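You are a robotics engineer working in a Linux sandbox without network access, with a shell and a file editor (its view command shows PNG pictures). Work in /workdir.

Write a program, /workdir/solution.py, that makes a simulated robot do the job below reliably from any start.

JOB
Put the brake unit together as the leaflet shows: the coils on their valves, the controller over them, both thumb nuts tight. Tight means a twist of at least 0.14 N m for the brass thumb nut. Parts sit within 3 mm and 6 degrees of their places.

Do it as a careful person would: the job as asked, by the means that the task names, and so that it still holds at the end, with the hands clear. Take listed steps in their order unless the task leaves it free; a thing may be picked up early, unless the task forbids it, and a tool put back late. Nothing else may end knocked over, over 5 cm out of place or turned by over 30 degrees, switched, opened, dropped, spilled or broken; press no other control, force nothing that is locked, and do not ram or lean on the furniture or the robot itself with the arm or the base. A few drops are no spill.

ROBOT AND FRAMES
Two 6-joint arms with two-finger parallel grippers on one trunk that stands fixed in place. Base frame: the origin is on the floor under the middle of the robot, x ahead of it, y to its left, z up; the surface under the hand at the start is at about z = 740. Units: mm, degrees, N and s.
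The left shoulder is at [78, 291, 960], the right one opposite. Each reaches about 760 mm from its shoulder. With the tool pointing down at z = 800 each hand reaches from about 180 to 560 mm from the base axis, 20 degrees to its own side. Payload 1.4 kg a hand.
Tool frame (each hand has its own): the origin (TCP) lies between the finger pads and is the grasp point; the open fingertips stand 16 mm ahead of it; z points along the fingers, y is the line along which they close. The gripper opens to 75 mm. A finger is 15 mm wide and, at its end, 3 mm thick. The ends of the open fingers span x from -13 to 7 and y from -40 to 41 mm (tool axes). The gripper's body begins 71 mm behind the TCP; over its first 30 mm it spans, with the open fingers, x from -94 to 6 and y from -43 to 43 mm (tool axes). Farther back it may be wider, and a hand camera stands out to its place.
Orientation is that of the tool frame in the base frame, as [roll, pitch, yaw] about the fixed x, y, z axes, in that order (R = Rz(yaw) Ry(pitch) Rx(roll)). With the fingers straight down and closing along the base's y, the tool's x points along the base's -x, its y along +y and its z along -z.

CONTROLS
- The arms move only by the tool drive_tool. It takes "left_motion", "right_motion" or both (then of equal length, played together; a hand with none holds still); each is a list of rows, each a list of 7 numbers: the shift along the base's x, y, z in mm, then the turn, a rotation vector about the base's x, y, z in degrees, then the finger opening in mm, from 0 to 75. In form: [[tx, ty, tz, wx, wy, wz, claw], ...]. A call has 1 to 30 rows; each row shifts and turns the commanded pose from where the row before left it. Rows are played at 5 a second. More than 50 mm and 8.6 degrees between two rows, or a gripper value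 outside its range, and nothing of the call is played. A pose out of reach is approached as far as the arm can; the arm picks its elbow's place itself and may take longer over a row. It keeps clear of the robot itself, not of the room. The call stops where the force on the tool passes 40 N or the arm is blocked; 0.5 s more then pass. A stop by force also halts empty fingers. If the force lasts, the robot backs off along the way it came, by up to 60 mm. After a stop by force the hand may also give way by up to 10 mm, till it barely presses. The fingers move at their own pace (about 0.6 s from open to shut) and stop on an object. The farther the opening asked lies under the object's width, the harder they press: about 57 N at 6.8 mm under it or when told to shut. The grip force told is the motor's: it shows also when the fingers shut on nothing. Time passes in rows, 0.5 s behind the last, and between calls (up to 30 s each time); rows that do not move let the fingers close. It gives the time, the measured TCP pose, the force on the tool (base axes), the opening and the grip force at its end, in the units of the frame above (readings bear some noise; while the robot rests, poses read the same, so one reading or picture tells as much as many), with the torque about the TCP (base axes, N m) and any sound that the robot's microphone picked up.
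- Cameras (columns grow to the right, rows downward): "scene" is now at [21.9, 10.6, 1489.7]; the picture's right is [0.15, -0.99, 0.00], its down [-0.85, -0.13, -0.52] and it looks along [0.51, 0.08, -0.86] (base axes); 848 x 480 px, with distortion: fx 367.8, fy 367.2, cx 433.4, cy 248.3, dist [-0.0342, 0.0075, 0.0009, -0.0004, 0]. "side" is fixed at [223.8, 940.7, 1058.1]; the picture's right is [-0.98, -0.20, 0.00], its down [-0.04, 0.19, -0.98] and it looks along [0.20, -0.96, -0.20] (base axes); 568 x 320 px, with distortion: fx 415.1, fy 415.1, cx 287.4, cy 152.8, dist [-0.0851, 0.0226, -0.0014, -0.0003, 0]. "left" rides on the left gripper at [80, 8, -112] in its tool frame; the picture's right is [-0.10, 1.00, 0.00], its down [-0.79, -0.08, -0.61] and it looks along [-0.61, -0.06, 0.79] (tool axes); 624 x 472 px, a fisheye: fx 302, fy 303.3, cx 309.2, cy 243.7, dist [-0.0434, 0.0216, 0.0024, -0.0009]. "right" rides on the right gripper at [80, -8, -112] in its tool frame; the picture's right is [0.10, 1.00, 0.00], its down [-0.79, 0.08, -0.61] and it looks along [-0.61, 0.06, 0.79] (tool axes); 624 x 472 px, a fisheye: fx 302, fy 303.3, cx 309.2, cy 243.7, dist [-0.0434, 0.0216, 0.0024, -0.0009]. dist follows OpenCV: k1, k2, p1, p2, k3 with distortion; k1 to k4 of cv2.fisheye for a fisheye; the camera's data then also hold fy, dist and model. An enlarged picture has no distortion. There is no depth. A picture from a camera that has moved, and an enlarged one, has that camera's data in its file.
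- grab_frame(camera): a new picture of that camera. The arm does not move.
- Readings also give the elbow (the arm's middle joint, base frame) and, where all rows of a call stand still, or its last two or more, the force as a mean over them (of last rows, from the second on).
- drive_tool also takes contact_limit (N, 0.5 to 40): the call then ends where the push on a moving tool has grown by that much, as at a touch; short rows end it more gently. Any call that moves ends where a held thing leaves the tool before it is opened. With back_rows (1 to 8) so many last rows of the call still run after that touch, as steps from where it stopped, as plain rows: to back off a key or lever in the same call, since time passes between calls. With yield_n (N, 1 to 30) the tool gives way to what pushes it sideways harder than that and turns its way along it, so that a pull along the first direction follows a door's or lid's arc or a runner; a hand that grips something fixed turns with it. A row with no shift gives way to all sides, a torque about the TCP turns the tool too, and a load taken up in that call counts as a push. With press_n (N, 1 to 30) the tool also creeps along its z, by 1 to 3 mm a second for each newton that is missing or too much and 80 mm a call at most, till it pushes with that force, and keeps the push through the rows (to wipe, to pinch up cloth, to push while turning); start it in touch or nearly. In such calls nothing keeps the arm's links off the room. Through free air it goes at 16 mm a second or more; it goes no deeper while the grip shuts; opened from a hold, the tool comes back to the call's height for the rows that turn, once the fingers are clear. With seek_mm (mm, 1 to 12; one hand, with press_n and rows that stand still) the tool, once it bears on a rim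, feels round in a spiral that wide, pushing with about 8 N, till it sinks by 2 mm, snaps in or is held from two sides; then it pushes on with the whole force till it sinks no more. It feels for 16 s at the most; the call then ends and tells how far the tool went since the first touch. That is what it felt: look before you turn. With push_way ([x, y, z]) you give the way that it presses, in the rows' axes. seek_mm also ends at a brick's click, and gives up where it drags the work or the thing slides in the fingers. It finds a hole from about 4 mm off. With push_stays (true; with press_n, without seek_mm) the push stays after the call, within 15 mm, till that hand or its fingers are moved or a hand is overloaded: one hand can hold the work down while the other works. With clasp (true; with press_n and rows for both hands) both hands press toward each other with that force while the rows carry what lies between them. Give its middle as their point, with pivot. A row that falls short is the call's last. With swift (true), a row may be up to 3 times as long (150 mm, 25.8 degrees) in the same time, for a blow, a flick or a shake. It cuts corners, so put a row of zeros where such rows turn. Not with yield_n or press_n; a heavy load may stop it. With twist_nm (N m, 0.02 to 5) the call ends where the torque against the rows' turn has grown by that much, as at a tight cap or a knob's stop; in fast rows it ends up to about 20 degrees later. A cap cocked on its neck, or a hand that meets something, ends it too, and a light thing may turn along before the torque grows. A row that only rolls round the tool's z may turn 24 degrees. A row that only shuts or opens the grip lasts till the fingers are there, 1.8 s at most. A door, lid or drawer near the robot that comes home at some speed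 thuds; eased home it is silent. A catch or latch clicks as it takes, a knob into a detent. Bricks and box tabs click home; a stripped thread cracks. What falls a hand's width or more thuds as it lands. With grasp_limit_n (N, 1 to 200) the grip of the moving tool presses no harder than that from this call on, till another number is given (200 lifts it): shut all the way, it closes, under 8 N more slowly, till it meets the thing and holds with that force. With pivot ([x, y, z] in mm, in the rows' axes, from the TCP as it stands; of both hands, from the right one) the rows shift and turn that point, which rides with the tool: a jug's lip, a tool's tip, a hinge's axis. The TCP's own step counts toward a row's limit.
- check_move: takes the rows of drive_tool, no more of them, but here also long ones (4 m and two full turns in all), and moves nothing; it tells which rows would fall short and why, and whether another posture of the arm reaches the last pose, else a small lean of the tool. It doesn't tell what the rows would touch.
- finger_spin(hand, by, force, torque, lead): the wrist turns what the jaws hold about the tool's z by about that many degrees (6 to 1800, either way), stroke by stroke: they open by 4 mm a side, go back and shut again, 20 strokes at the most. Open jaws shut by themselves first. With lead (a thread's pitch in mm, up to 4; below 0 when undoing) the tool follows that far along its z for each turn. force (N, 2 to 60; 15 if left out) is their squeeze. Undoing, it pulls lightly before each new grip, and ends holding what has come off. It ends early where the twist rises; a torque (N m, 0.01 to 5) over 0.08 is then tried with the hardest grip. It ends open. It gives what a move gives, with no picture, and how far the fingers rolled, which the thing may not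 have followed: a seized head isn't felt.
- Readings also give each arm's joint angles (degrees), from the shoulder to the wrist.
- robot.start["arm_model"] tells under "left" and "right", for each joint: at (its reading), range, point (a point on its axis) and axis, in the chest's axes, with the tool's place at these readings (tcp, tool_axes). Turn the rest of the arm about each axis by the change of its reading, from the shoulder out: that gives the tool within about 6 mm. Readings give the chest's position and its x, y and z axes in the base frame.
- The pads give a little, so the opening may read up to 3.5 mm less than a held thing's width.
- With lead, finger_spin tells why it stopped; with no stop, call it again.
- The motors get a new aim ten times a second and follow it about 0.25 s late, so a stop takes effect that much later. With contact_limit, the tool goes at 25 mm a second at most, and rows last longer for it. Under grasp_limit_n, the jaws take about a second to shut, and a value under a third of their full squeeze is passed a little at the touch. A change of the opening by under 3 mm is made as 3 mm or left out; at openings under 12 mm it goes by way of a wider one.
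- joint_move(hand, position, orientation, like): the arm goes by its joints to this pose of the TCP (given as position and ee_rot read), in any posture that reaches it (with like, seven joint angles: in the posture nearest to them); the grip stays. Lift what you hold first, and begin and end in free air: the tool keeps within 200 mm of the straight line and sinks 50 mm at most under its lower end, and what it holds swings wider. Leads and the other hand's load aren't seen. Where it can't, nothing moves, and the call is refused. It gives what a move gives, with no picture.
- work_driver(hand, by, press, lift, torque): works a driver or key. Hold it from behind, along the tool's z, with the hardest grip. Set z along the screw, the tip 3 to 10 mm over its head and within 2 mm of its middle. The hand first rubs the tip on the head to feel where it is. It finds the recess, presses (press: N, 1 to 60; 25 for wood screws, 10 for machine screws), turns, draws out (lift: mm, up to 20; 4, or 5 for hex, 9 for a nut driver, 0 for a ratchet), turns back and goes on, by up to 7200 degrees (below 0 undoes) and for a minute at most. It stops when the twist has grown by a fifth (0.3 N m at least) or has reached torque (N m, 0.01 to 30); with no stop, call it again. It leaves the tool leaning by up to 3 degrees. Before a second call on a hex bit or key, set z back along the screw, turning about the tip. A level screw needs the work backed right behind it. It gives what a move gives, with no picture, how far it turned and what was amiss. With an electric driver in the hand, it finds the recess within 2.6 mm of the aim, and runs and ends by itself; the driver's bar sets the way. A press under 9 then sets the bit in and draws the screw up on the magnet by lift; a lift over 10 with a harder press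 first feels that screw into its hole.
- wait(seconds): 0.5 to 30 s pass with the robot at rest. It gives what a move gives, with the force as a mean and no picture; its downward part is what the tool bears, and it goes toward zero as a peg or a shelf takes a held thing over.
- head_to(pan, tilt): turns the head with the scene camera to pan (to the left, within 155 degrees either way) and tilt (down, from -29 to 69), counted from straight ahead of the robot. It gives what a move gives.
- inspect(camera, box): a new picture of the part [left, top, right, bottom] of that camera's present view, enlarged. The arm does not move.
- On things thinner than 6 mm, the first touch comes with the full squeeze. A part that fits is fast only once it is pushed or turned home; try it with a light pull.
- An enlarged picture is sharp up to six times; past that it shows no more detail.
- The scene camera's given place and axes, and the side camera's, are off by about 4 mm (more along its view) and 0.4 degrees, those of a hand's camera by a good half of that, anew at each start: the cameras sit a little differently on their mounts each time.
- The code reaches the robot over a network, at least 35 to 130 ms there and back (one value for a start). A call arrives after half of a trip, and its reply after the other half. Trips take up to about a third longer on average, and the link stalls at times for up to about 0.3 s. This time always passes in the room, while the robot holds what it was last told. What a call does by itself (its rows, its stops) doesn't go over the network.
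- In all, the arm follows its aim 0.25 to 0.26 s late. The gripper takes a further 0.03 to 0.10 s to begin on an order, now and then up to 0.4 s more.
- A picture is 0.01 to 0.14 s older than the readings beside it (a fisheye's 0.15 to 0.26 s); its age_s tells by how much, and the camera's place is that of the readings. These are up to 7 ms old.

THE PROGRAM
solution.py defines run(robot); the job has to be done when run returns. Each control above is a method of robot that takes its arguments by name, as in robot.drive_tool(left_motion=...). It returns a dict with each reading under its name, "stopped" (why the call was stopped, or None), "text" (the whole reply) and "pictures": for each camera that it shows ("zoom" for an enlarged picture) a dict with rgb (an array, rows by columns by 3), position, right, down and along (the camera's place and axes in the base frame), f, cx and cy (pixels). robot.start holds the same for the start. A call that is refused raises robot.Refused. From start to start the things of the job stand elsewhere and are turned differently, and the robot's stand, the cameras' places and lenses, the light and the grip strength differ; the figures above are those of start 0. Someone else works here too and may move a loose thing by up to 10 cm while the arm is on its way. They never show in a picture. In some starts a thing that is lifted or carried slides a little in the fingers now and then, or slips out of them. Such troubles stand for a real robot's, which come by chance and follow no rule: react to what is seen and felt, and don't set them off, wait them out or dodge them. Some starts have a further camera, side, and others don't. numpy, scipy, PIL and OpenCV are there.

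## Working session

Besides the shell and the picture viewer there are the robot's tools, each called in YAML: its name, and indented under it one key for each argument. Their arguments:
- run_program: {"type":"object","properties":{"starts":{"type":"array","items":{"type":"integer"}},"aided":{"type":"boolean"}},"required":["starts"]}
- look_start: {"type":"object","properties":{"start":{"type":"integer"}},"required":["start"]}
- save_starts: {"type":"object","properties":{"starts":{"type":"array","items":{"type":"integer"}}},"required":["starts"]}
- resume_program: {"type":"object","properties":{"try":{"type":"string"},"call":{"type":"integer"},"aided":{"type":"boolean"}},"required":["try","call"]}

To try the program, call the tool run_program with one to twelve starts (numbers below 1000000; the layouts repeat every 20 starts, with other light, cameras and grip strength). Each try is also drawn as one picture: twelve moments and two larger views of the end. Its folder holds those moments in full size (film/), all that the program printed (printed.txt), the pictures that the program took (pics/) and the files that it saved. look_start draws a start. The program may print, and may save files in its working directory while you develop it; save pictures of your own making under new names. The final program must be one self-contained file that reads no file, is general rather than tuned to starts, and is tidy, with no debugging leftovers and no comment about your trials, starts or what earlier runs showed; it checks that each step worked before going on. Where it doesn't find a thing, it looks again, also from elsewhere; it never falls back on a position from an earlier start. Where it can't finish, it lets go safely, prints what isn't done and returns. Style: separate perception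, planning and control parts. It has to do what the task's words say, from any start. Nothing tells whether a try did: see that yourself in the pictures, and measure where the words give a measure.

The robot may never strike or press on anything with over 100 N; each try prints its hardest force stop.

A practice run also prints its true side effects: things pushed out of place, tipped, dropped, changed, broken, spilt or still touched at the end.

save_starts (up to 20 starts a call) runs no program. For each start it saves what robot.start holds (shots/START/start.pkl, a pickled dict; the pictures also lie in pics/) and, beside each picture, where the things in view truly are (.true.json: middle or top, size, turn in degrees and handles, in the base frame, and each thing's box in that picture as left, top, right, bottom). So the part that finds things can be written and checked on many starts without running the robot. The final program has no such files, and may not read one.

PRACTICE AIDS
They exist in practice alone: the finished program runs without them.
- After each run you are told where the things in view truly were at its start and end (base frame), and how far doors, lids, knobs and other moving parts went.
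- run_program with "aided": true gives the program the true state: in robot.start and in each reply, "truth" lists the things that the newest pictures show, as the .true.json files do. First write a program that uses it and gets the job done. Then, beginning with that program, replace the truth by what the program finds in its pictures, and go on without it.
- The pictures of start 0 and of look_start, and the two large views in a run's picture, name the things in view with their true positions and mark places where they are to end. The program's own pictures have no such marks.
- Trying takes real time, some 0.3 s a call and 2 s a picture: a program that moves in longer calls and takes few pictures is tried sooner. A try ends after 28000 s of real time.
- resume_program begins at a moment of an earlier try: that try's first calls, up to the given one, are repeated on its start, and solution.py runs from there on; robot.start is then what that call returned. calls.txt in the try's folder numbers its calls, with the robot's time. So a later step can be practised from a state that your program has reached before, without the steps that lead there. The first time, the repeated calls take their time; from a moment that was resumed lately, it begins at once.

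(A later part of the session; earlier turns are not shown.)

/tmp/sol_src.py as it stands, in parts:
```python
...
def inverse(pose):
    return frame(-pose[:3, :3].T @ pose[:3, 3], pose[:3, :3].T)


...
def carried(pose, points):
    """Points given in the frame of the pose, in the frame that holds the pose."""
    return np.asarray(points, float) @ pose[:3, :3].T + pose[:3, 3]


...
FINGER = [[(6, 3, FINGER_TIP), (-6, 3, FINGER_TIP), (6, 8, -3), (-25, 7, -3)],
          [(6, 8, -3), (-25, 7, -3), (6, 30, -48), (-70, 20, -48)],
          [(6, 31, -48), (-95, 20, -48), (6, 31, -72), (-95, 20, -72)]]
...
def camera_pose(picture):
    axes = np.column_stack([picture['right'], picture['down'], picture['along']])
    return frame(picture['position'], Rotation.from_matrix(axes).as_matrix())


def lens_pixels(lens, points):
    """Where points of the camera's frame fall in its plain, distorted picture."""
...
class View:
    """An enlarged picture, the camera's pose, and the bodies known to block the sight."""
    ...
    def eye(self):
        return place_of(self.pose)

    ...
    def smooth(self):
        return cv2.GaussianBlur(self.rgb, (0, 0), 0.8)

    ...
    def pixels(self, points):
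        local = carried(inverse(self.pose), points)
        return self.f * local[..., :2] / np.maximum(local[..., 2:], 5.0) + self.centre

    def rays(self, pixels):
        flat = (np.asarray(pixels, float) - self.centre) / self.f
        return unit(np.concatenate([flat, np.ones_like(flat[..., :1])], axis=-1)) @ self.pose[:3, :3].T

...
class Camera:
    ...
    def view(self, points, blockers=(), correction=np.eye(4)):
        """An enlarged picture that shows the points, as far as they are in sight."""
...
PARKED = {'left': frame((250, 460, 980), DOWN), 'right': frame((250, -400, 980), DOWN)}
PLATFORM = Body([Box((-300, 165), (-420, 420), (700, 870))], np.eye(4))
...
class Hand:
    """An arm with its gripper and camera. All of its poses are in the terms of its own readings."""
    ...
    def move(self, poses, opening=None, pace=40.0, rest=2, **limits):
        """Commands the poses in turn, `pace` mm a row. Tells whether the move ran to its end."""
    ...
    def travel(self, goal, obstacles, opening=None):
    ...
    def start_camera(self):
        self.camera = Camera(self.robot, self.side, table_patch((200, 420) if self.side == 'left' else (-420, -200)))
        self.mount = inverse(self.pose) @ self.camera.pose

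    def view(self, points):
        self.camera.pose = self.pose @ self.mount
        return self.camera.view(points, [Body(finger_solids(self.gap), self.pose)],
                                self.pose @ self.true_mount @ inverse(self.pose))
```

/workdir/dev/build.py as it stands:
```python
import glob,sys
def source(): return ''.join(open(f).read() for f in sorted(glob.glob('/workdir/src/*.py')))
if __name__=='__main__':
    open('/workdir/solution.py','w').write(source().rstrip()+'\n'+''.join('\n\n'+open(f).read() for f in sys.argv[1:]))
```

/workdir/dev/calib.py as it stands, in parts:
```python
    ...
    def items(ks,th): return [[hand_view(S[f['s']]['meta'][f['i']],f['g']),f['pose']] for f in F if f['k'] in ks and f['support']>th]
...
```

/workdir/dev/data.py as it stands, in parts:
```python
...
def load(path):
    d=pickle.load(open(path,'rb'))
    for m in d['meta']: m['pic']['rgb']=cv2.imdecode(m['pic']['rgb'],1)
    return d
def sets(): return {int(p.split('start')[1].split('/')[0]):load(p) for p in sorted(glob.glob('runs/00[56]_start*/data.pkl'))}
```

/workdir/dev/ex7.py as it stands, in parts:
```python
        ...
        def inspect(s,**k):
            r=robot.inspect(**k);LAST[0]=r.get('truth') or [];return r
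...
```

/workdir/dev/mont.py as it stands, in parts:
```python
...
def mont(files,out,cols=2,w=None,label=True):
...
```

View /workdir/start0/pics/000_scene.png

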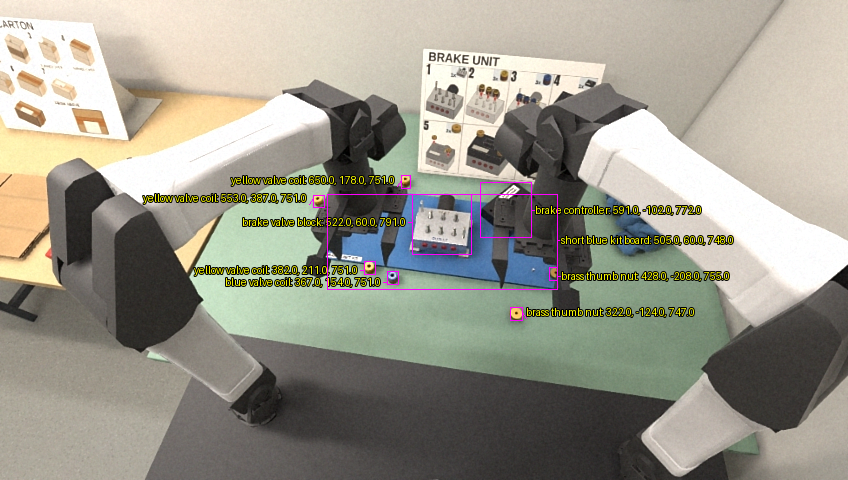

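```bash
cd /workdir && cat dev/survey.py dev/mont.py; python3 - <<'E'
import sys; sys.path.insert(0,'dev')
from s import *; from data import sets
S=sets()
ims=[]
for s,d in S.items():
    m=[m for m in d['meta'] if m['tag']=='all'][0]
    ims.append(m['pic']['rgb'][:,:,::-1].copy())
    print(s,m['pic']['f'],[round(x['pic']['f']) for x in d['meta'] if x['tag']=='tile'], m['pic']['position'])
mont(ims,'view/a.png',2)
E
```

```text
import json,pickle,glob,numpy as np,cv2
for s in range(20):
    d=pickle.load(open(f'shots/{s}/start.pkl','rb'))
    th={}
    for f in glob.glob(f'shots/{s}/pics/*.true.json'):
        for t in json.load(open(f))['things']:
            th[(t['name'],tuple(t['centre']))]=t
    print('---',s,d['left_position'],d['right_position'],d['head pan, tilt'],d['chest position'],list(d['pictures']), {c:p['rgb'].shape[:2] for c,p in d['pictures'].items()})
    for k,t in sorted(th.items()):
        print('   ',t['name'],t['centre'],t.get('size'),t.get('yaw'),t.get('tilt'),t.get('foot_top_z'),{a:b for a,b in t.items() if a not in('name','centre','size','yaw','tilt','foot_top_z','box')} or '')
for k in range(0,20,4):
    ims=[cv2.resize(cv2.imread(f'shots/{s}/pics/000_scene.png'),(848,480)) for s in range(k,k+4)]
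    cv2.imwrite(f'view/scenes{k}.png',np.vstack([np.hstack(ims[:2]),np.hstack(ims[2:])]))
import sys,cv2,numpy as np
def mont(files,out,cols=2,w=None,label=True):
    ims=[cv2.imread(f) if isinstance(f,str) else f for f in files]
    if w: ims=[cv2.resize(i,(w,int(i.shape[0]*w/i.shape[1])),interpolation=cv2.INTER_AREA if w<i.shape[1] else cv2.INTER_CUBIC) for i in ims]
    H=max(i.shape[0] for i in ims);W=max(i.shape[1] for i in ims)
    rows=(len(ims)+cols-1)//cols
    o=np.zeros((rows*H,cols*W,3),np.uint8)
    for k,i in enumerate(ims):
        o[k//cols*H:k//cols*H+i.shape[0],k%cols*W:k%cols*W+i.shape[1]]=i
        if label and isinstance(files[k],str): cv2.putText(o,files[k].split('/')[-1][:-4],(k%cols*W+3,k//cols*H+14),0,0.5,(0,0,255),1)
    cv2.imwrite(out,o)
if __name__=='__main__':
    mont(sys.argv[4:],sys.argv[1],int(sys.argv[2]),int(sys.argv[3]) or None)
21 646.0 [1250, 1251, 1456, 1457] [  23.4    0.  1490.8]
26 646.3 [1251, 1253, 1452, 1460] [  23.5   -0.1 1490.9]
30 646.5 [1253, 1249, 1455, 1456] [  23.5   -0.1 1490.8]
32 646.5 [1255, 1251, 1454, 1455] [  23.6    0.1 1490.9]
35 647.7 [1255, 1257, 1457, 1457] [  23.5    0.1 1490.7]
22 647.2 [1251, 1253, 1453, 1460] [  23.4   -0.  1490.8]
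34 646.9 [1256, 1252, 1453, 1454] [  23.6    0.2 1490.9]
37 645.7 [1248, 1254, 1455, 1464] [  23.5   -0.1 1490.9]
```

View /workdir/view/a.png

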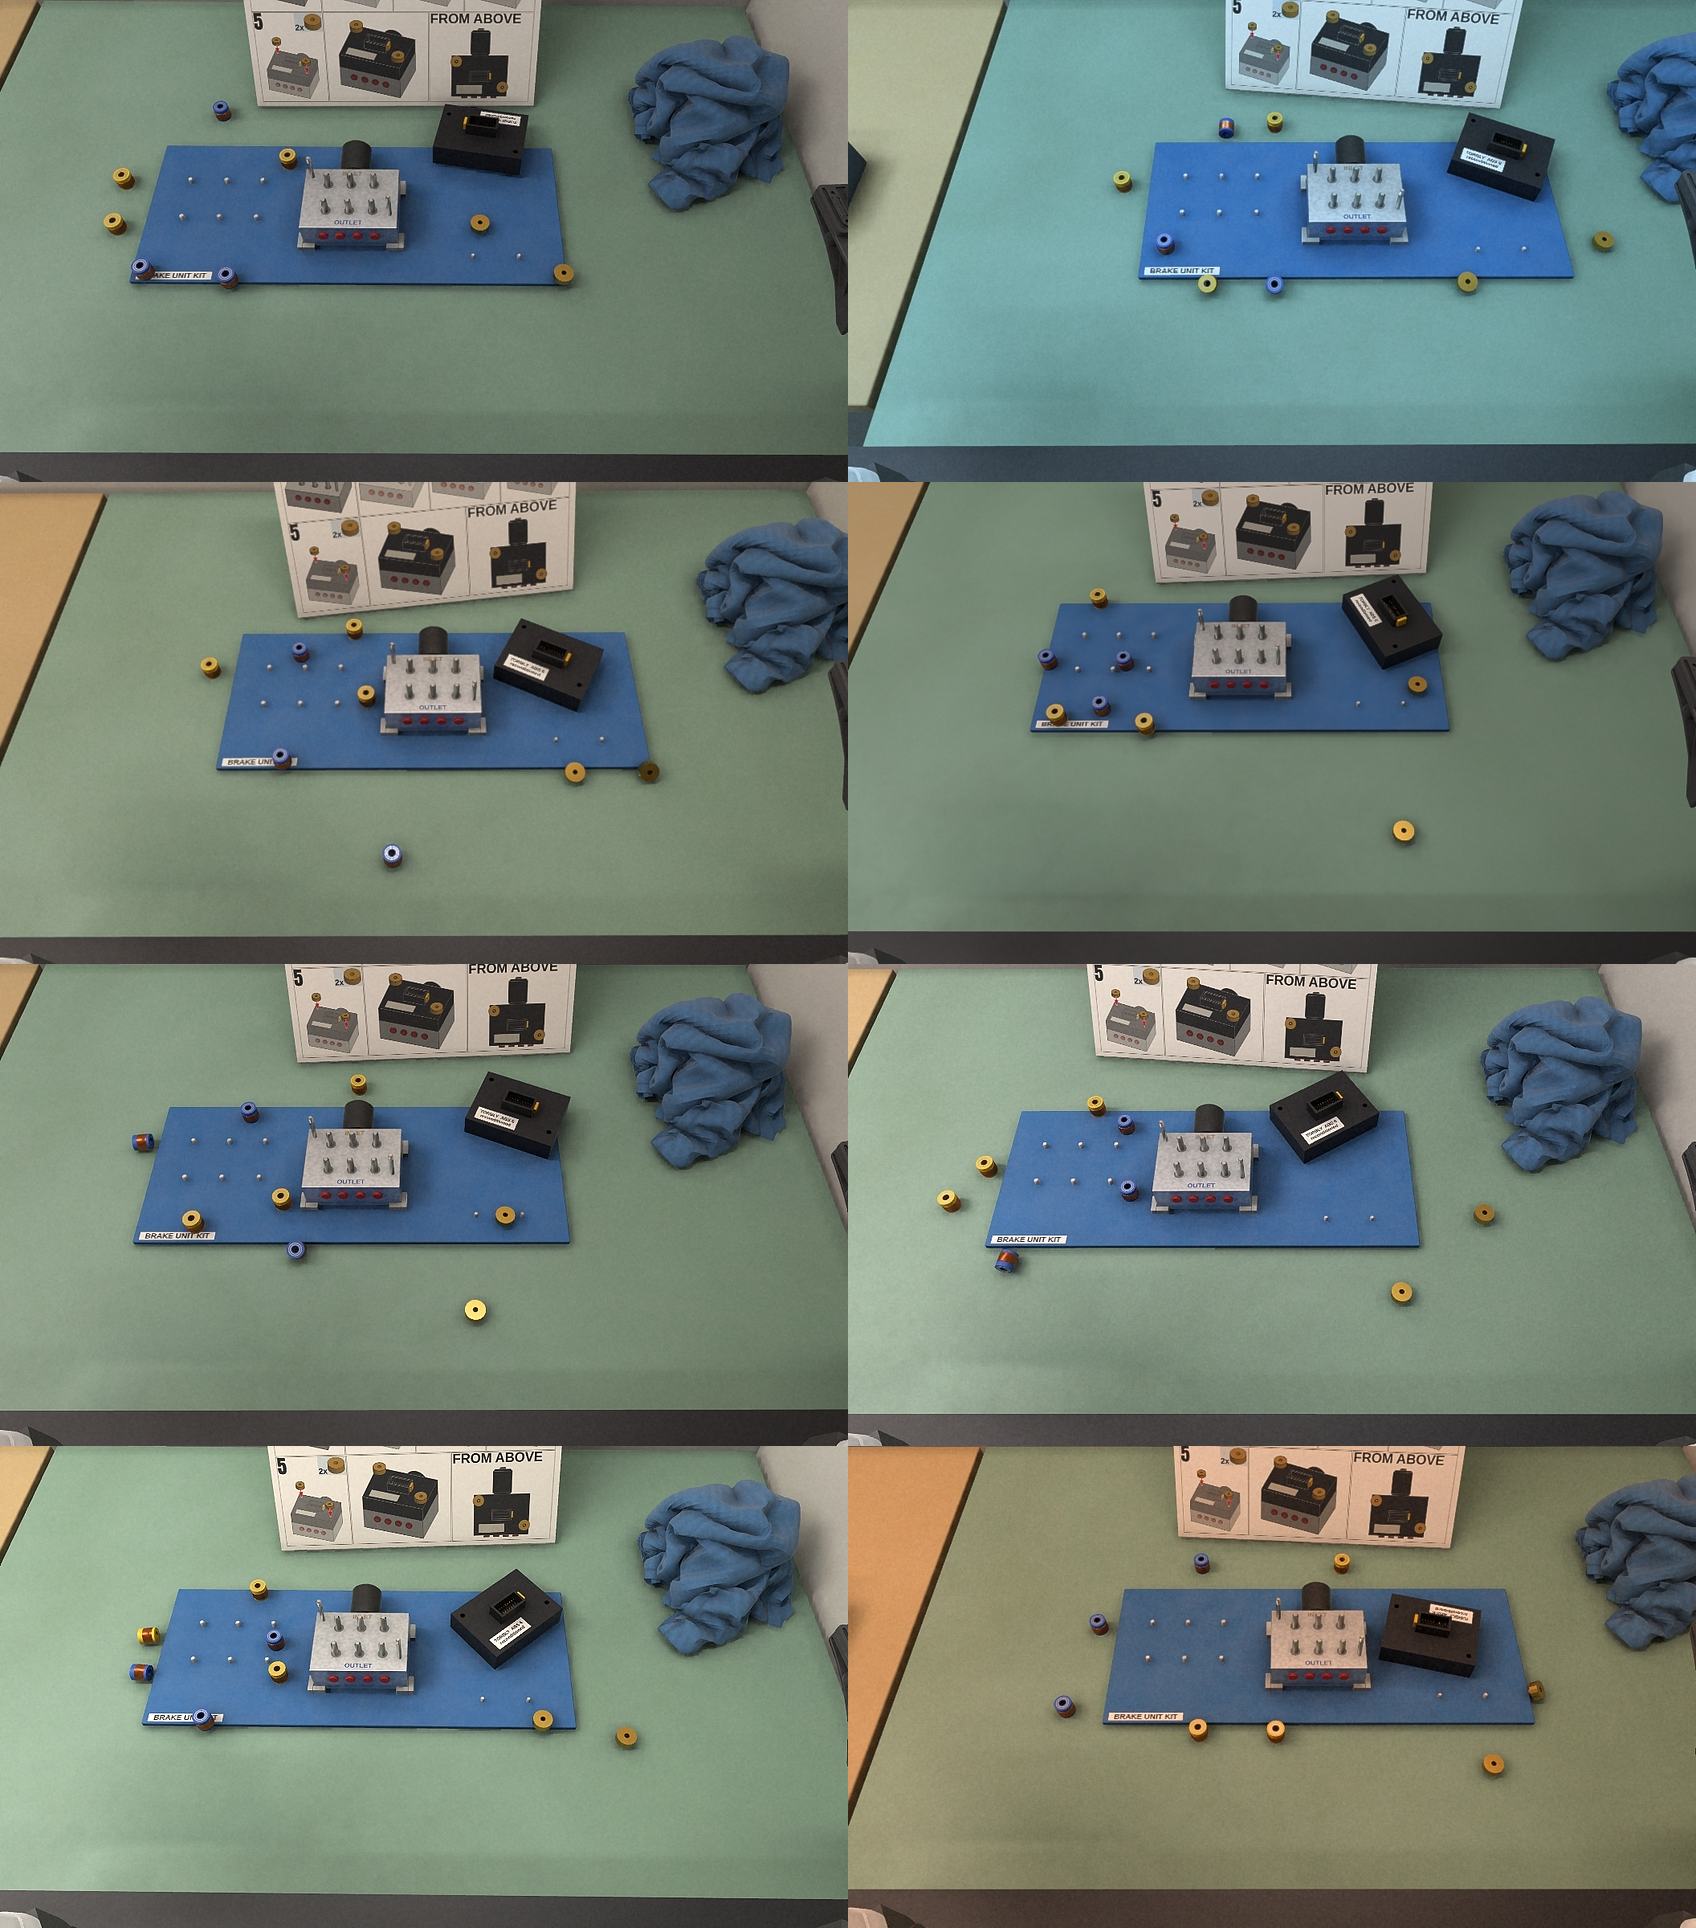

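```bash
cd /workdir
cat > dev/ex9.py <<'E'
import pickle
def run(robot):
    out=dict(tiles=[],tips=[],truth=list(robot.start['truth']))
    def pack(p): return dict(p,rgb=cv2.imencode('.png',p['rgb'])[1])
    for side in ('left','right'):
        h=Hand(robot,side);h.travel(PARKED[side],[PLATFORM]);h.start_camera()
        for gap in (60,24):
            h.move([],gap,rest=5)
            v=h.view(carried(h.pose,[(x,y,z) for x in(-16,16) for y in(-42,42) for z in(-15,28)]))
            out['tips'].append(dict(side=side,gap=h.gap,tool=h.pose,pic=pack(dict(rgb=np.uint8(v.rgb.clip(0,255)),f=v.f,cx=v.centre[0],cy=v.centre[1])),pose=v.pose))
    robot.head_to(pan=0,tilt=58)
    r=robot.grab_frame(camera='scene');out['plain']=pack(r['pictures']['scene']);out['truth']+=r['truth']
    for x in range(120,700,124):
        for y in range(140,370,66):
            r=robot.inspect(camera='scene',box=[x,y,x+142,y+80]);out['tiles'].append(pack(r['pictures']['zoom']));out['truth']+=r.get('truth') or []
    pickle.dump(out,open('data.pkl','wb'))
E
python3 dev/build.py dev/ex9.py; python3 - <<'E'
import sys; sys.path.insert(0,'/workdir/dev')
from s import *; from data import sets
d=sets()[21];p=d['meta'][0]['pic']
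print(lens_pixels(p,carried(inverse(camera_pose(p)),[(x,y,740) for x in(230,760) for y in(-560,0,620)])))
E
```

```text
[[703.16 354.87]
 [433.4  356.62]
 [135.65 354.54]
 [631.16 167.82]
 [433.4  167.06]
 [214.88 167.97]]
```

run_program:
  starts: [41,42,43,44,45,46,47,48,49,50]
  aided: true

```text
start 41: the program ran to its end; ended at 20 s after 34 calls; force stops 0; side effects: none; picture: runs/017_start41/film.png
truly, at the start (base frame, mm): yellow valve coil middle [582.0, 207.0, 759.0], turned 6.0 degrees; yellow valve coil middle [552.0, 434.0, 751.0], turned 84.0 degrees; yellow valve coil middle [478.0, 427.0, 751.0], turned -98.0 degrees; blue valve coil middle [396.0, 261.0, 759.0], turned -96.0 degrees; blue valve coil middle [677.0, 320.0, 751.0], turned 118.0 degrees; blue valve coil middle [407.0, 370.0, 759.0], turned -87.0 degrees; brake controller middle [619.0, -66.0, 772.0], turned 79.0 degrees; brass thumb nut middle [478.0, -60.0, 755.0], turned -115.0 degrees; brass thumb nut middle [404.0, -164.0, 755.0], turned 95.0 degrees; brake valve block middle [522.0, 110.0, 791.0], turned -90.0 degrees; short blue kit board middle [505.0, 110.0, 748.0], turned -90.0 degrees
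truly, at the end (base frame, mm): yellow valve coil middle [582.0, 207.0, 759.0], turned 6.0 degrees; yellow valve coil middle [552.0, 434.0, 751.0], turned 84.0 degrees; yellow valve coil middle [478.0, 427.0, 751.0], turned -98.0 degrees; blue valve coil middle [396.0, 261.0, 759.0], turned -96.0 degrees; blue valve coil middle [677.0, 320.0, 751.0], turned 118.0 degrees; blue valve coil middle [407.0, 370.0, 759.0], turned -87.0 degrees; brake controller middle [619.0, -66.0, 772.0], turned 79.0 degrees; brass thumb nut middle [478.0, -60.0, 755.0], turned -115.0 degrees; brass thumb nut middle [404.0, -164.0, 755.0], turned 95.0 degrees

start 42: the program ran to its end; ended at 19 s after 34 calls; force stops 0; side effects: none; picture: runs/017_start42/film.png
truly, at the start (base frame, mm): yellow valve coil middle [613.0, 276.0, 759.0], turned 81.0 degrees; yellow valve coil middle [459.0, 451.0, 751.0], turned 150.0 degrees; yellow valve coil middle [514.0, 414.0, 751.0], turned 18.0 degrees; blue valve coil middle [471.0, 211.0, 759.0], turned 6.0 degrees; blue valve coil middle [581.0, 230.0, 759.0], turned -116.0 degrees; blue valve coil middle [372.0, 354.0, 750.0], turned 81.0 degrees; brake controller middle [592.0, -51.0, 772.0], turned -58.0 degrees; brass thumb nut middle [440.0, -258.0, 747.0], turned -31.0 degrees; brass thumb nut middle [330.0, -139.0, 747.0], turned 167.0 degrees; brake valve block middle [522.0, 110.0, 791.0], turned -90.0 degrees; short blue kit board middle [505.0, 110.0, 748.0], turned -90.0 degrees
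truly, at the end (base frame, mm): yellow valve coil middle [613.0, 276.0, 759.0], turned 81.0 degrees; yellow valve coil middle [459.0, 451.0, 751.0], turned 150.0 degrees; yellow valve coil middle [514.0, 414.0, 751.0], turned 18.0 degrees; blue valve coil middle [471.0, 211.0, 759.0], turned 6.0 degrees; blue valve coil middle [581.0, 230.0, 759.0], turned -116.0 degrees; blue valve coil middle [372.0, 354.0, 750.0], turned 81.0 degrees; brake controller middle [592.0, -51.0, 772.0], turned -58.0 degrees; brass thumb nut middle [440.0, -258.0, 747.0], turned -31.0 degrees; brass thumb nut middle [330.0, -139.0, 747.0], turned 167.0 degrees

start 43: the program ran to its end; ended at 17 s after 34 calls; force stops 0; side effects: none; picture: runs/017_start43/film.png
truly, at the start (base frame, mm): yellow valve coil middle [510.0, 132.0, 759.0], turned -60.0 degrees; yellow valve coil middle [449.0, 76.0, 759.0], turned 149.0 degrees; yellow valve coil middle [540.0, 212.0, 751.0], turned 63.0 degrees; blue valve coil middle [441.0, 24.0, 759.0], turned 74.0 degrees; blue valve coil middle [638.0, 51.0, 751.0], turned -111.0 degrees; blue valve coil middle [431.0, 249.0, 751.0], turned -70.0 degrees; brake controller middle [624.0, -298.0, 772.0], turned 7.0 degrees; brass thumb nut middle [305.0, -259.0, 747.0], turned 148.0 degrees; brass thumb nut middle [482.0, -333.0, 755.0], turned 71.0 degrees; brake valve block middle [522.0, -90.0, 791.0], turned -90.0 degrees; short blue kit board middle [505.0, -90.0, 748.0], turned -90.0 degrees; return label middle [500.0, 660.0, 815.0], turned -90.0 degrees; label feeder middle [526.0, 660.0, 777.0], turned -90.0 degrees
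truly, at the end (base frame, mm): yellow valve coil middle [510.0, 132.0, 759.0], turned -60.0 degrees; yellow valve coil middle [449.0, 76.0, 759.0], turned 149.0 degrees; yellow valve coil middle [540.0, 212.0, 751.0], turned 63.0 degrees; blue valve coil middle [441.0, 24.0, 759.0], turned 74.0 degrees; blue valve coil middle [638.0, 51.0, 751.0], turned -111.0 degrees; blue valve coil middle [431.0, 249.0, 751.0], turned -70.0 degrees; brake controller middle [624.0, -298.0, 772.0], turned 7.0 degrees; brass thumb nut middle [305.0, -259.0, 747.0], turned 148.0 degrees; brass thumb nut middle [482.0, -333.0, 755.0], turned 71.0 degrees; return label middle [500.0, 660.0, 815.0], turned -90.0 degrees; label feeder middle [526.0, 660.0, 777.0], turned -90.0 degrees

start 44: the program ran to its end; ended at 16 s after 34 calls; force stops 0; side effects: none; picture: runs/017_start44/film.png
truly, at the start (base frame, mm): yellow valve coil middle [505.0, 91.0, 759.0], turned 117.0 degrees; yellow valve coil middle [346.0, 47.0, 751.0], turned -72.0 degrees; yellow valve coil middle [373.0, 142.0, 750.0], turned -89.0 degrees; blue valve coil middle [552.0, 230.0, 759.0], turned -107.0 degrees; blue valve coil middle [584.0, 130.0, 759.0], turned 178.0 degrees; blue valve coil middle [442.0, 227.0, 759.0], turned -13.0 degrees; brake controller middle [553.0, -206.0, 772.0], turned 40.0 degrees; brass thumb nut middle [421.0, -299.0, 755.0], turned 105.0 degrees; brass thumb nut middle [345.0, -238.0, 747.0], turned -110.0 degrees; brake valve block middle [522.0, -40.0, 791.0], turned -90.0 degrees; short blue kit board middle [505.0, -40.0, 748.0], turned -90.0 degrees; return label middle [500.0, 710.0, 815.0], turned -90.0 degrees; label feeder middle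 [526.0, 710.0, 777.0], turned -90.0 degrees
truly, at the end (base frame, mm): yellow valve coil middle [505.0, 91.0, 759.0], turned 117.0 degrees; yellow valve coil middle [346.0, 47.0, 751.0], turned -72.0 degrees; yellow valve coil middle [373.0, 142.0, 750.0], turned -89.0 degrees; blue valve coil middle [552.0, 230.0, 759.0], turned -107.0 degrees; blue valve coil middle [584.0, 130.0, 759.0], turned 178.0 degrees; blue valve coil middle [442.0, 227.0, 759.0], turned -13.0 degrees; brake controller middle [553.0, -206.0, 772.0], turned 40.0 degrees; brass thumb nut middle [421.0, -299.0, 755.0], turned 105.0 degrees; brass thumb nut middle [345.0, -238.0, 747.0], turned -110.0 degrees; return label middle [500.0, 710.0, 815.0], turned -90.0 degrees; label feeder middle [526.0, 710.0, 777.0], turned -90.0 degrees

start 45: the program ran to its end; ended at 20 s after 34 calls; force stops 0; side effects: none; picture: runs/017_start45/film.png
truly, at the start (base frame, mm): yellow valve coil middle [533.0, 124.0, 759.0], turned -161.0 degrees; yellow valve coil middle [383.0, 143.0, 751.0], turned 6.0 degrees; yellow valve coil middle [486.0, 347.0, 751.0], turned 14.0 degrees; blue valve coil middle [430.0, 201.0, 759.0], turned 125.0 degrees; blue valve coil middle [660.0, 146.0, 751.0], turned 126.0 degrees; blue valve coil middle [412.0, 77.0, 759.0], turned -88.0 degrees; brake controller middle [599.0, -136.0, 772.0], turned -172.0 degrees; brass thumb nut middle [480.0, -171.0, 755.0], turned -167.0 degrees; brass thumb nut middle [311.0, -226.0, 747.0], turned -85.0 degrees; brake valve block middle [522.0, 10.0, 791.0], turned -90.0 degrees; short blue kit board middle [505.0, 10.0, 748.0], turned -90.0 degrees
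truly, at the end (base frame, mm): yellow valve coil middle [533.0, 124.0, 759.0], turned -161.0 degrees; yellow valve coil middle [383.0, 143.0, 751.0], turned 6.0 degrees; yellow valve coil middle [486.0, 347.0, 751.0], turned 14.0 degrees; blue valve coil middle [430.0, 201.0, 759.0], turned 125.0 degrees; blue valve coil middle [660.0, 146.0, 751.0], turned 126.0 degrees; blue valve coil middle [412.0, 77.0, 759.0], turned -88.0 degrees; brake controller middle [599.0, -136.0, 772.0], turned -172.0 degrees; brass thumb nut middle [480.0, -171.0, 755.0], turned -167.0 degrees; brass thumb nut middle [311.0, -226.0, 747.0], turned -85.0 degrees; return label middle [500.0, 760.0, 815.0], turned -90.0 degrees

start 46: the program ran to its end; ended at 15 s after 34 calls; force stops 0; side effects: none; picture: runs/017_start46/film.png
truly, at the start (base frame, mm): yellow valve coil middle [648.0, 16.0, 751.0], turned -126.0 degrees; yellow valve coil middle [383.0, 98.0, 754.0], turned -158.0 degrees; yellow valve coil middle [541.0, 227.0, 751.0], turned 143.0 degrees; blue valve coil middle [381.0, 15.0, 754.0], turned -141.0 degrees; blue valve coil middle [638.0, 88.0, 750.0], turned 90.0 degrees; blue valve coil middle [438.0, 157.0, 759.0], turned -7.0 degrees; brake controller middle [576.0, -302.0, 772.0], turned -114.0 degrees; brass thumb nut middle [447.0, -418.0, 747.0], turned 33.0 degrees; brass thumb nut middle [387.0, -229.0, 749.0], turned -63.0 degrees; brake valve block middle [522.0, -90.0, 791.0], turned -90.0 degrees; short blue kit board middle [505.0, -90.0, 748.0], turned -90.0 degrees; return label middle [500.0, 660.0, 815.0], turned -90.0 degrees; label feeder middle [526.0, 660.0, 777.0], turned -90.0 degrees
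truly, at the end (base frame, mm): yellow valve coil middle [648.0, 16.0, 751.0], turned -126.0 degrees; yellow valve coil middle [383.0, 98.0, 754.0], turned -158.0 degrees; yellow valve coil middle [541.0, 227.0, 751.0], turned 143.0 degrees; blue valve coil middle [381.0, 15.0, 754.0], turned -141.0 degrees; blue valve coil middle [638.0, 88.0, 750.0], turned 90.0 degrees; blue valve coil middle [438.0, 157.0, 759.0], turned -7.0 degrees; brake controller middle [576.0, -302.0, 772.0], turned -114.0 degrees; brass thumb nut middle [447.0, -418.0, 747.0], turned 33.0 degrees; brass thumb nut middle [387.0, -229.0, 749.0], turned -63.0 degrees; return label middle [500.0, 660.0, 815.0], turned -90.0 degrees; label feeder middle [526.0, 660.0, 777.0], turned -90.0 degrees; brake valve block middle [522.0, -90.0, 791.0], turned -90.0 degrees

start 47: the program ran to its end; ended at 17 s after 34 calls; force stops 0; side effects: none; picture: runs/017_start47/film.png
truly, at the start (base frame, mm): yellow valve coil middle [571.0, 201.0, 759.0], turned -164.0 degrees; yellow valve coil middle [549.0, 339.0, 751.0], turned 54.0 degrees; yellow valve coil middle [446.0, 318.0, 750.0], turned -179.0 degrees; blue valve coil middle [326.0, 76.0, 751.0], turned 145.0 degrees; blue valve coil middle [663.0, -53.0, 751.0], turned 152.0 degrees; blue valve coil middle [511.0, 237.0, 759.0], turned -90.0 degrees; brake controller middle [507.0, -170.0, 772.0], turned 149.0 degrees; brass thumb nut middle [269.0, -180.0, 747.0], turned -148.0 degrees; brass thumb nut middle [386.0, -152.0, 749.0], turned -8.0 degrees; brake valve block middle [522.0, 10.0, 791.0], turned -90.0 degrees; short blue kit board middle [505.0, 10.0, 748.0], turned -90.0 degrees; blue t-shirt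 middle [658.0, -492.0, 784.0], its own corners (two of the hem, then the upper outer ends) [[650.0, -398.0, 743.0], [677.0, -502.0, 742.0], [529.0, -411.0, 752.0], [717.0, -423.0, 741.0]], the middle of its top edge [626.0, -602.0, 744.0], 12% lying open
truly, at the end (base frame, mm): yellow valve coil middle [571.0, 201.0, 759.0], turned -164.0 degrees; yellow valve coil middle [549.0, 339.0, 751.0], turned 54.0 degrees; yellow valve coil middle [446.0, 318.0, 750.0], turned -179.0 degrees; blue valve coil middle [326.0, 76.0, 751.0], turned 145.0 degrees; blue valve coil middle [663.0, -53.0, 751.0], turned 152.0 degrees; blue valve coil middle [511.0, 237.0, 759.0], turned -90.0 degrees; brake controller middle [507.0, -170.0, 772.0], turned 149.0 degrees; brass thumb nut middle [269.0, -180.0, 747.0], turned -148.0 degrees; brass thumb nut middle [386.0, -152.0, 749.0], turned -8.0 degrees; return label middle [500.0, 760.0, 815.0], turned -90.0 degrees

start 48: the program ran to its end; ended at 14 s after 34 calls; force stops 0; side effects: none; picture: runs/017_start48/film.png
truly, at the start (base frame, mm): yellow valve coil middle [512.0, -96.0, 759.0], turned 104.0 degrees; yellow valve coil middle [466.0, 268.0, 759.0], turned 140.0 degrees; yellow valve coil middle [446.0, 134.0, 759.0], turned 41.0 degrees; blue valve coil middle [550.0, 269.0, 759.0], turned 70.0 degrees; blue valve coil middle [667.0, 189.0, 751.0], turned -168.0 degrees; blue valve coil middle [513.0, 338.0, 751.0], turned 71.0 degrees; brake controller middle [625.0, -165.0, 772.0], turned 177.0 degrees; brass thumb nut middle [464.0, -188.0, 755.0], turned -118.0 degrees; brass thumb nut middle [359.0, -154.0, 747.0], turned -172.0 degrees; return label middle [500.0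, 760.0, 815.0], turned -90.0 degrees
truly, at the end (base frame, mm): yellow valve coil middle [512.0, -96.0, 759.0], turned 104.0 degrees; yellow valve coil middle [466.0, 268.0, 759.0], turned 140.0 degrees; yellow valve coil middle [446.0, 134.0, 759.0], turned 41.0 degrees; blue valve coil middle [550.0, 269.0, 759.0], turned 70.0 degrees; blue valve coil middle [667.0, 189.0, 751.0], turned -168.0 degrees; blue valve coil middle [513.0, 338.0, 751.0], turned 71.0 degrees; brake controller middle [625.0, -165.0, 772.0], turned 177.0 degrees; brass thumb nut middle [464.0, -188.0, 755.0], turned -118.0 degrees; brass thumb nut middle [359.0, -154.0, 747.0], turned -172.0 degrees; return label middle [500.0, 760.0, 815.0], turned -90.0 degrees

start 49: the program ran to its end; ended at 17 s after 34 calls; force stops 0; side effects: none; picture: runs/017_start49/film.png
truly, at the start (base frame, mm): yellow valve coil middle [508.0, 130.0, 759.0], turned 6.0 degrees; yellow valve coil middle [456.0, 231.0, 759.0], turned -33.0 degrees; yellow valve coil middle [491.0, 301.0, 751.0], turned 152.0 degrees; blue valve coil middle [373.0, 48.0, 750.0], turned -90.0 degrees; blue valve coil middle [603.0, 135.0, 759.0], turned 127.0 degrees; blue valve coil middle [410.0, 143.0, 759.0], turned -121.0 degrees; brake controller middle [595.0, -214.0, 772.0], turned -10.0 degrees; brass thumb nut middle [319.0, -195.0, 747.0], turned -126.0 degrees; brass thumb nut middle [404.0, -361.0, 747.0], turned 25.0 degrees; brake valve block middle [522.0, -40.0, 791.0], turned -90.0 degrees; short blue kit board middle [505.0, -40.0, 748.0], turned -90.0 degrees; return label middle [500.0, 710.0, 815.0], turned -90.0 degrees; label feeder middle [526.0, 710.0, 777.0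], turned -90.0 degrees
truly, at the end (base frame, mm): yellow valve coil middle [508.0, 130.0, 759.0], turned 6.0 degrees; yellow valve coil middle [456.0, 231.0, 759.0], turned -33.0 degrees; yellow valve coil middle [491.0, 301.0, 751.0], turned 152.0 degrees; blue valve coil middle [373.0, 48.0, 750.0], turned -90.0 degrees; blue valve coil middle [603.0, 135.0, 759.0], turned 127.0 degrees; blue valve coil middle [410.0, 143.0, 759.0], turned -121.0 degrees; brake controller middle [595.0, -214.0, 772.0], turned -10.0 degrees; brass thumb nut middle [319.0, -195.0, 747.0], turned -126.0 degrees; brass thumb nut middle [404.0, -361.0, 747.0], turned 25.0 degrees; return label middle [500.0, 710.0, 815.0], turned -90.0 degrees; label feeder middle [526.0, 710.0, 777.0], turned -90.0 degrees

start 50: the program ran to its end; ended at 18 s after 34 calls; force stops 0; side effects: none; picture: runs/017_start50/film.png
truly, at the start (base frame, mm): yellow valve coil middle [612.0, 124.0, 759.0], turned -141.0 degrees; yellow valve coil middle [496.0, 100.0, 759.0], turned 14.0 degrees; yellow valve coil middle [550.0, 323.0, 751.0], turned 9.0 degrees; blue valve coil middle [278.0, 58.0, 751.0], turned 112.0 degrees; blue valve coil middle [572.0, 198.0, 759.0], turned -78.0 degrees; blue valve coil middle [403.0, 203.0, 759.0], turned -96.0 degrees; brake controller middle [546.0, -149.0, 772.0], turned -117.0 degrees; brass thumb nut middle [386.0, -169.0, 749.0], turned -126.0 degrees; brass thumb nut middle [388.0, -263.0, 751.0], turned 113.0 degrees; brake valve block middle [522.0, 10.0, 791.0], turned -90.0 degrees; short blue kit board middle [505.0, 10.0, 748.0], turned -90.0 degrees
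truly, at the end (base frame, mm): yellow valve coil middle [612.0, 124.0, 759.0], turned -141.0 degrees; yellow valve coil middle [496.0, 100.0, 759.0], turned 14.0 degrees; yellow valve coil middle [550.0, 323.0, 751.0], turned 9.0 degrees; blue valve coil middle [278.0, 58.0, 751.0], turned 112.0 degrees; blue valve coil middle [572.0, 198.0, 759.0], turned -78.0 degrees; blue valve coil middle [403.0, 203.0, 759.0], turned -96.0 degrees; brake controller middle [546.0, -149.0, 772.0], turned -117.0 degrees; brass thumb nut middle [386.0, -169.0, 749.0], turned -126.0 degrees; brass thumb nut middle [388.0, -263.0, 751.0], turned 113.0 degrees; return label middle [500.0, 760.0, 815.0], turned -90.0 degrees
```

```bash
cd /workdir && cat > dev/t_tips.py <<'E'
from s import *
ims=[]
D={int(p.split('start')[1][:2]):pickle.load(open(p,'rb')) for p in sorted(glob.glob('runs/017_start*/data.pkl'))}
def tipview(t):
    return View(dict(t['pic'],rgb=cv2.imdecode(t['pic']['rgb'],1)),t['pose'],[1,1,1])
if __name__=='__main__':
  for s in (41,45):
    for t in D[s]['tips'][:2] if s==41 else D[s]['tips'][2:]:
        v=tipview(t);im=np.uint8(v.rgb[:,:,::-1]).copy()
        for side in(-1,1):
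            for x,th,z in FINGER[0]+FINGER[1][2:]:
                for y in (0,th):
                    p=v.pixels(carried(t['tool'],[x,side*(t['gap']/2+y),z]));cv2.circle(im,(int(p[0]),int(p[1])),2,(255,0,255),-1)
        ims.append(im);print(t['gap'],v.f)
  mont(ims,'view/a.png',2)
E
python3 dev/t_tips.py
```

```text
59.9 810.2
24.1 810.2
59.9 809.6
24.1 809.6
```

View /workdir/view/a.png

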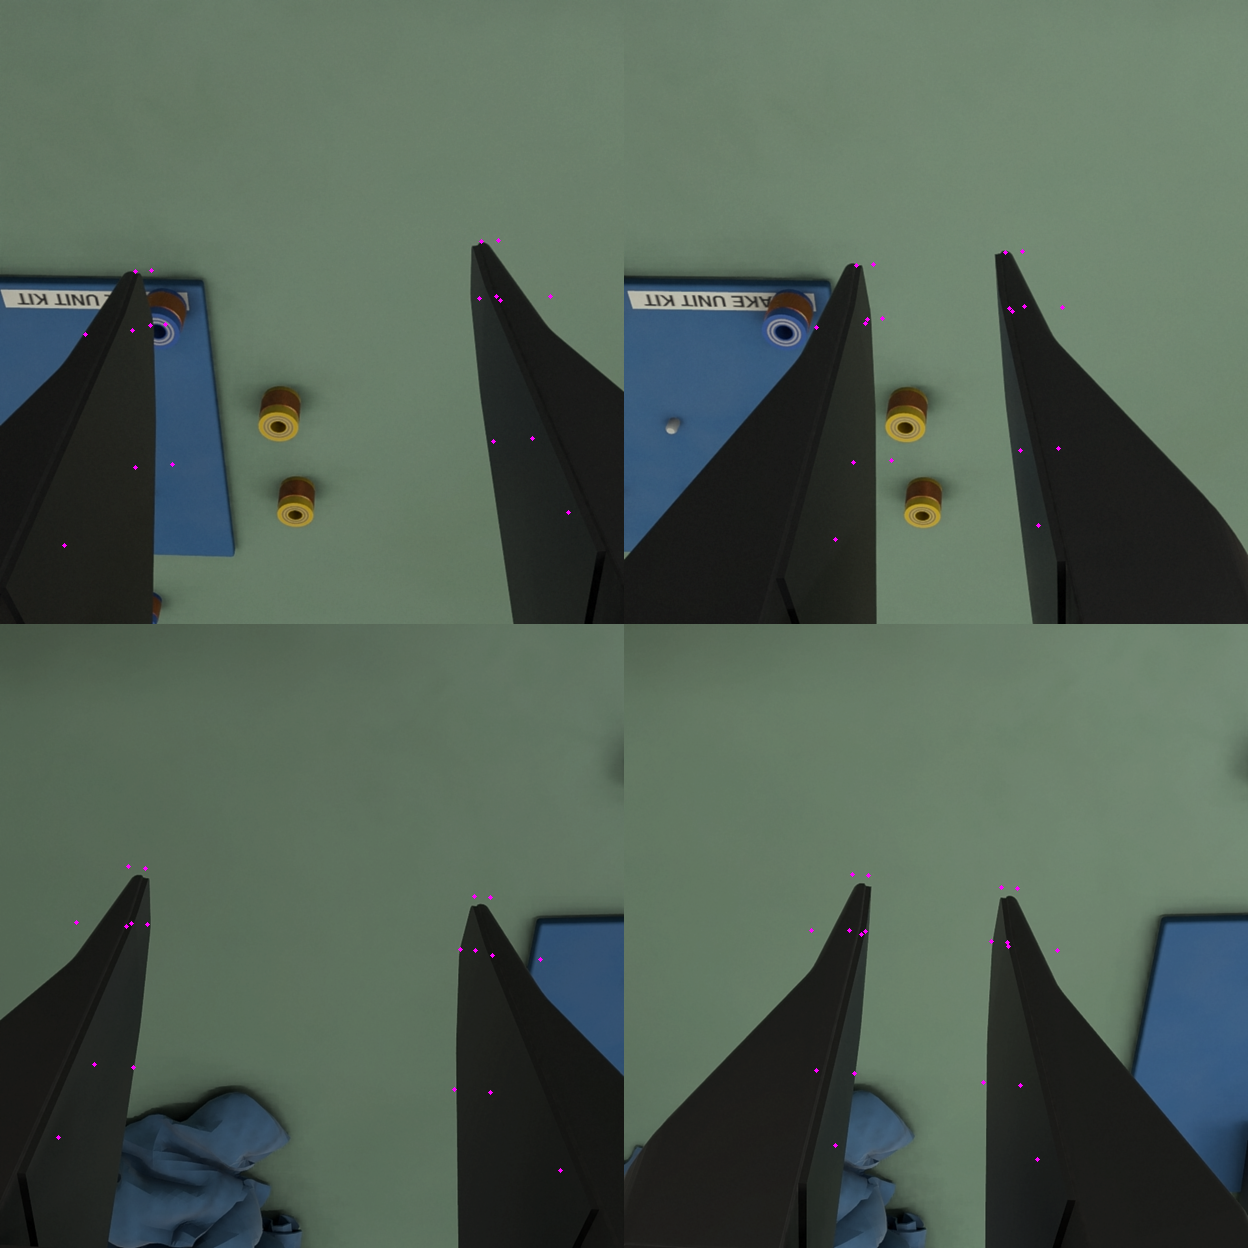

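```bash
cd /workdir && cat > dev/t_tips2.py <<'E'
from t_tips import *
def tip_pixel(view, backdrop, expected):
    darker = view.smooth.mean(axis=2) < 0.62 * backdrop.smooth.mean(axis=2)
    rows, columns = np.nonzero(cv2.morphologyEx(np.uint8(darker), cv2.MORPH_OPEN, np.ones((3, 3))))
    pixels, scale = np.column_stack([columns, rows]), view.scale(expected)
    pixels = pixels[(np.abs(pixels - view.pixels(expected)) < 9 * scale).all(axis=1)]
    pixels=pixels[np.argsort(pixels[:,1],kind='stable')]
    return pixels[:int(6*scale**2)].mean(axis=0)
MARK=np.array([5.4,1.5,14.9])
out=[]
for s,d in D.items():
  for ts in (d['tips'][:2],d['tips'][2:]):
    vs=[tipview(t) for t in ts];A=[];b=[]
    for t,v,o in zip(ts,vs,vs[::-1]):
        for side in(-1,1):
            p=carried(t['tool'],[MARK[0],side*(t['gap']/2+MARK[1]),MARK[2]]);r=v.rays(tip_pixel(v,o,p))
            P=np.eye(3)-np.outer(r,r);A.append(P@t['tool'][:3,:3]);b.append(P@(p-v.eye))
    A=np.vstack(A);b=np.concatenate(b);x=np.linalg.lstsq(A,b,rcond=None)[0];out.append(x)
    print(s,ts[0]['side'],x,'res',np.abs(A@x-b).max().round(2),(A@x-b)[1::3],[t['gap'] for t in ts])
out=np.array(out);print(out.mean(0),out.std(0),out[::2].mean(0),out[1::2].mean(0))
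E
python3 dev/t_tips2.py
```

```text
41 left [-1.33  1.97  2.17] res 0.32 [-0.09 -0.05  0.12  0.02] [59.9, 24.1]
41 right [-1.03  0.26 -0.07] res 0.14 [ 0.14  0.13 -0.14 -0.13] [59.9, 24.1]
42 left [-1.01  0.51  1.24] res 0.35 [-0.1  -0.11  0.09  0.12] [59.9, 24.0]
42 right [-1.45  0.73  1.94] res 0.12 [ 0.01 -0.05 -0.05  0.08] [59.9, 24.0]
43 left [-1.2  -2.45  4.75] res 2.82 [ 0.14 -1.53 -0.44  1.83] [60.0, 24.0]
43 right [-0.44 -1.54  3.83] res 0.1 [ 0.04 -0.04 -0.09  0.1 ] [60.0, 24.0]
44 left [ 1.81  0.23 -0.33] res 0.49 [-0.12 -0.35 -0.02  0.49] [60.0, 24.0]
44 right [-0.06 -1.85 -0.32] res 0.16 [-0.05 -0.1   0.01  0.13] [60.0, 24.0]
45 left [-0.52 -1.54 -0.44] res 0.17 [-0.04 -0.04  0.04  0.04] [59.9, 24.1]
45 right [ 2.34 -0.18 -1.16] res 0.17 [-0.09 -0.1   0.09  0.1 ] [59.9, 24.1]
46 left [-2.43  0.23 -0.75] res 0.27 [-0.07 -0.19 -0.01  0.27] [60.1, 24.1]
46 right [ 3.05 -0.1   3.34] res 0.13 [-0.02 -0.08 -0.01  0.11] [60.1, 24.1]
47 left [ 0.05  1.78 -0.55] res 0.21 [ 0.14  0.03 -0.21  0.04] [59.9, 24.0]
47 right [ 0.63 -1.81 -0.11] res 0.13 [-0.03 -0.09 -0.01  0.13] [59.9, 24.0]
48 left [ 1.89 -0.78 -4.77] res 0.12 [ 0.04 -0.03 -0.08  0.07] [60.0, 24.0]
48 right [-1.07  1.58  4.5 ] res 0.22 [ 0.02 -0.05 -0.06  0.1 ] [60.0, 24.0]
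49 left [-0.38  0.59  4.68] res 0.33 [ 0.12  0.1  -0.13 -0.1 ] [60.1, 23.9]
49 right [-1.82  1.28  2.39] res 0.18 [ 0.03 -0.1  -0.12  0.18] [60.1, 23.9]
50 left [-1.88  0.97  3.92] res 0.15 [ 0.08 -0.03 -0.15  0.1 ] [60.1, 23.9]
50 right [-0.9  -0.08 -0.27] res 0.18 [ 0.01 -0.1  -0.08  0.18] [60.1, 23.9]
[-0.29 -0.01  1.2 ] [1.47 1.26 2.43] [-0.5   0.15  0.99] [-0.07 -0.17  1.41]
```

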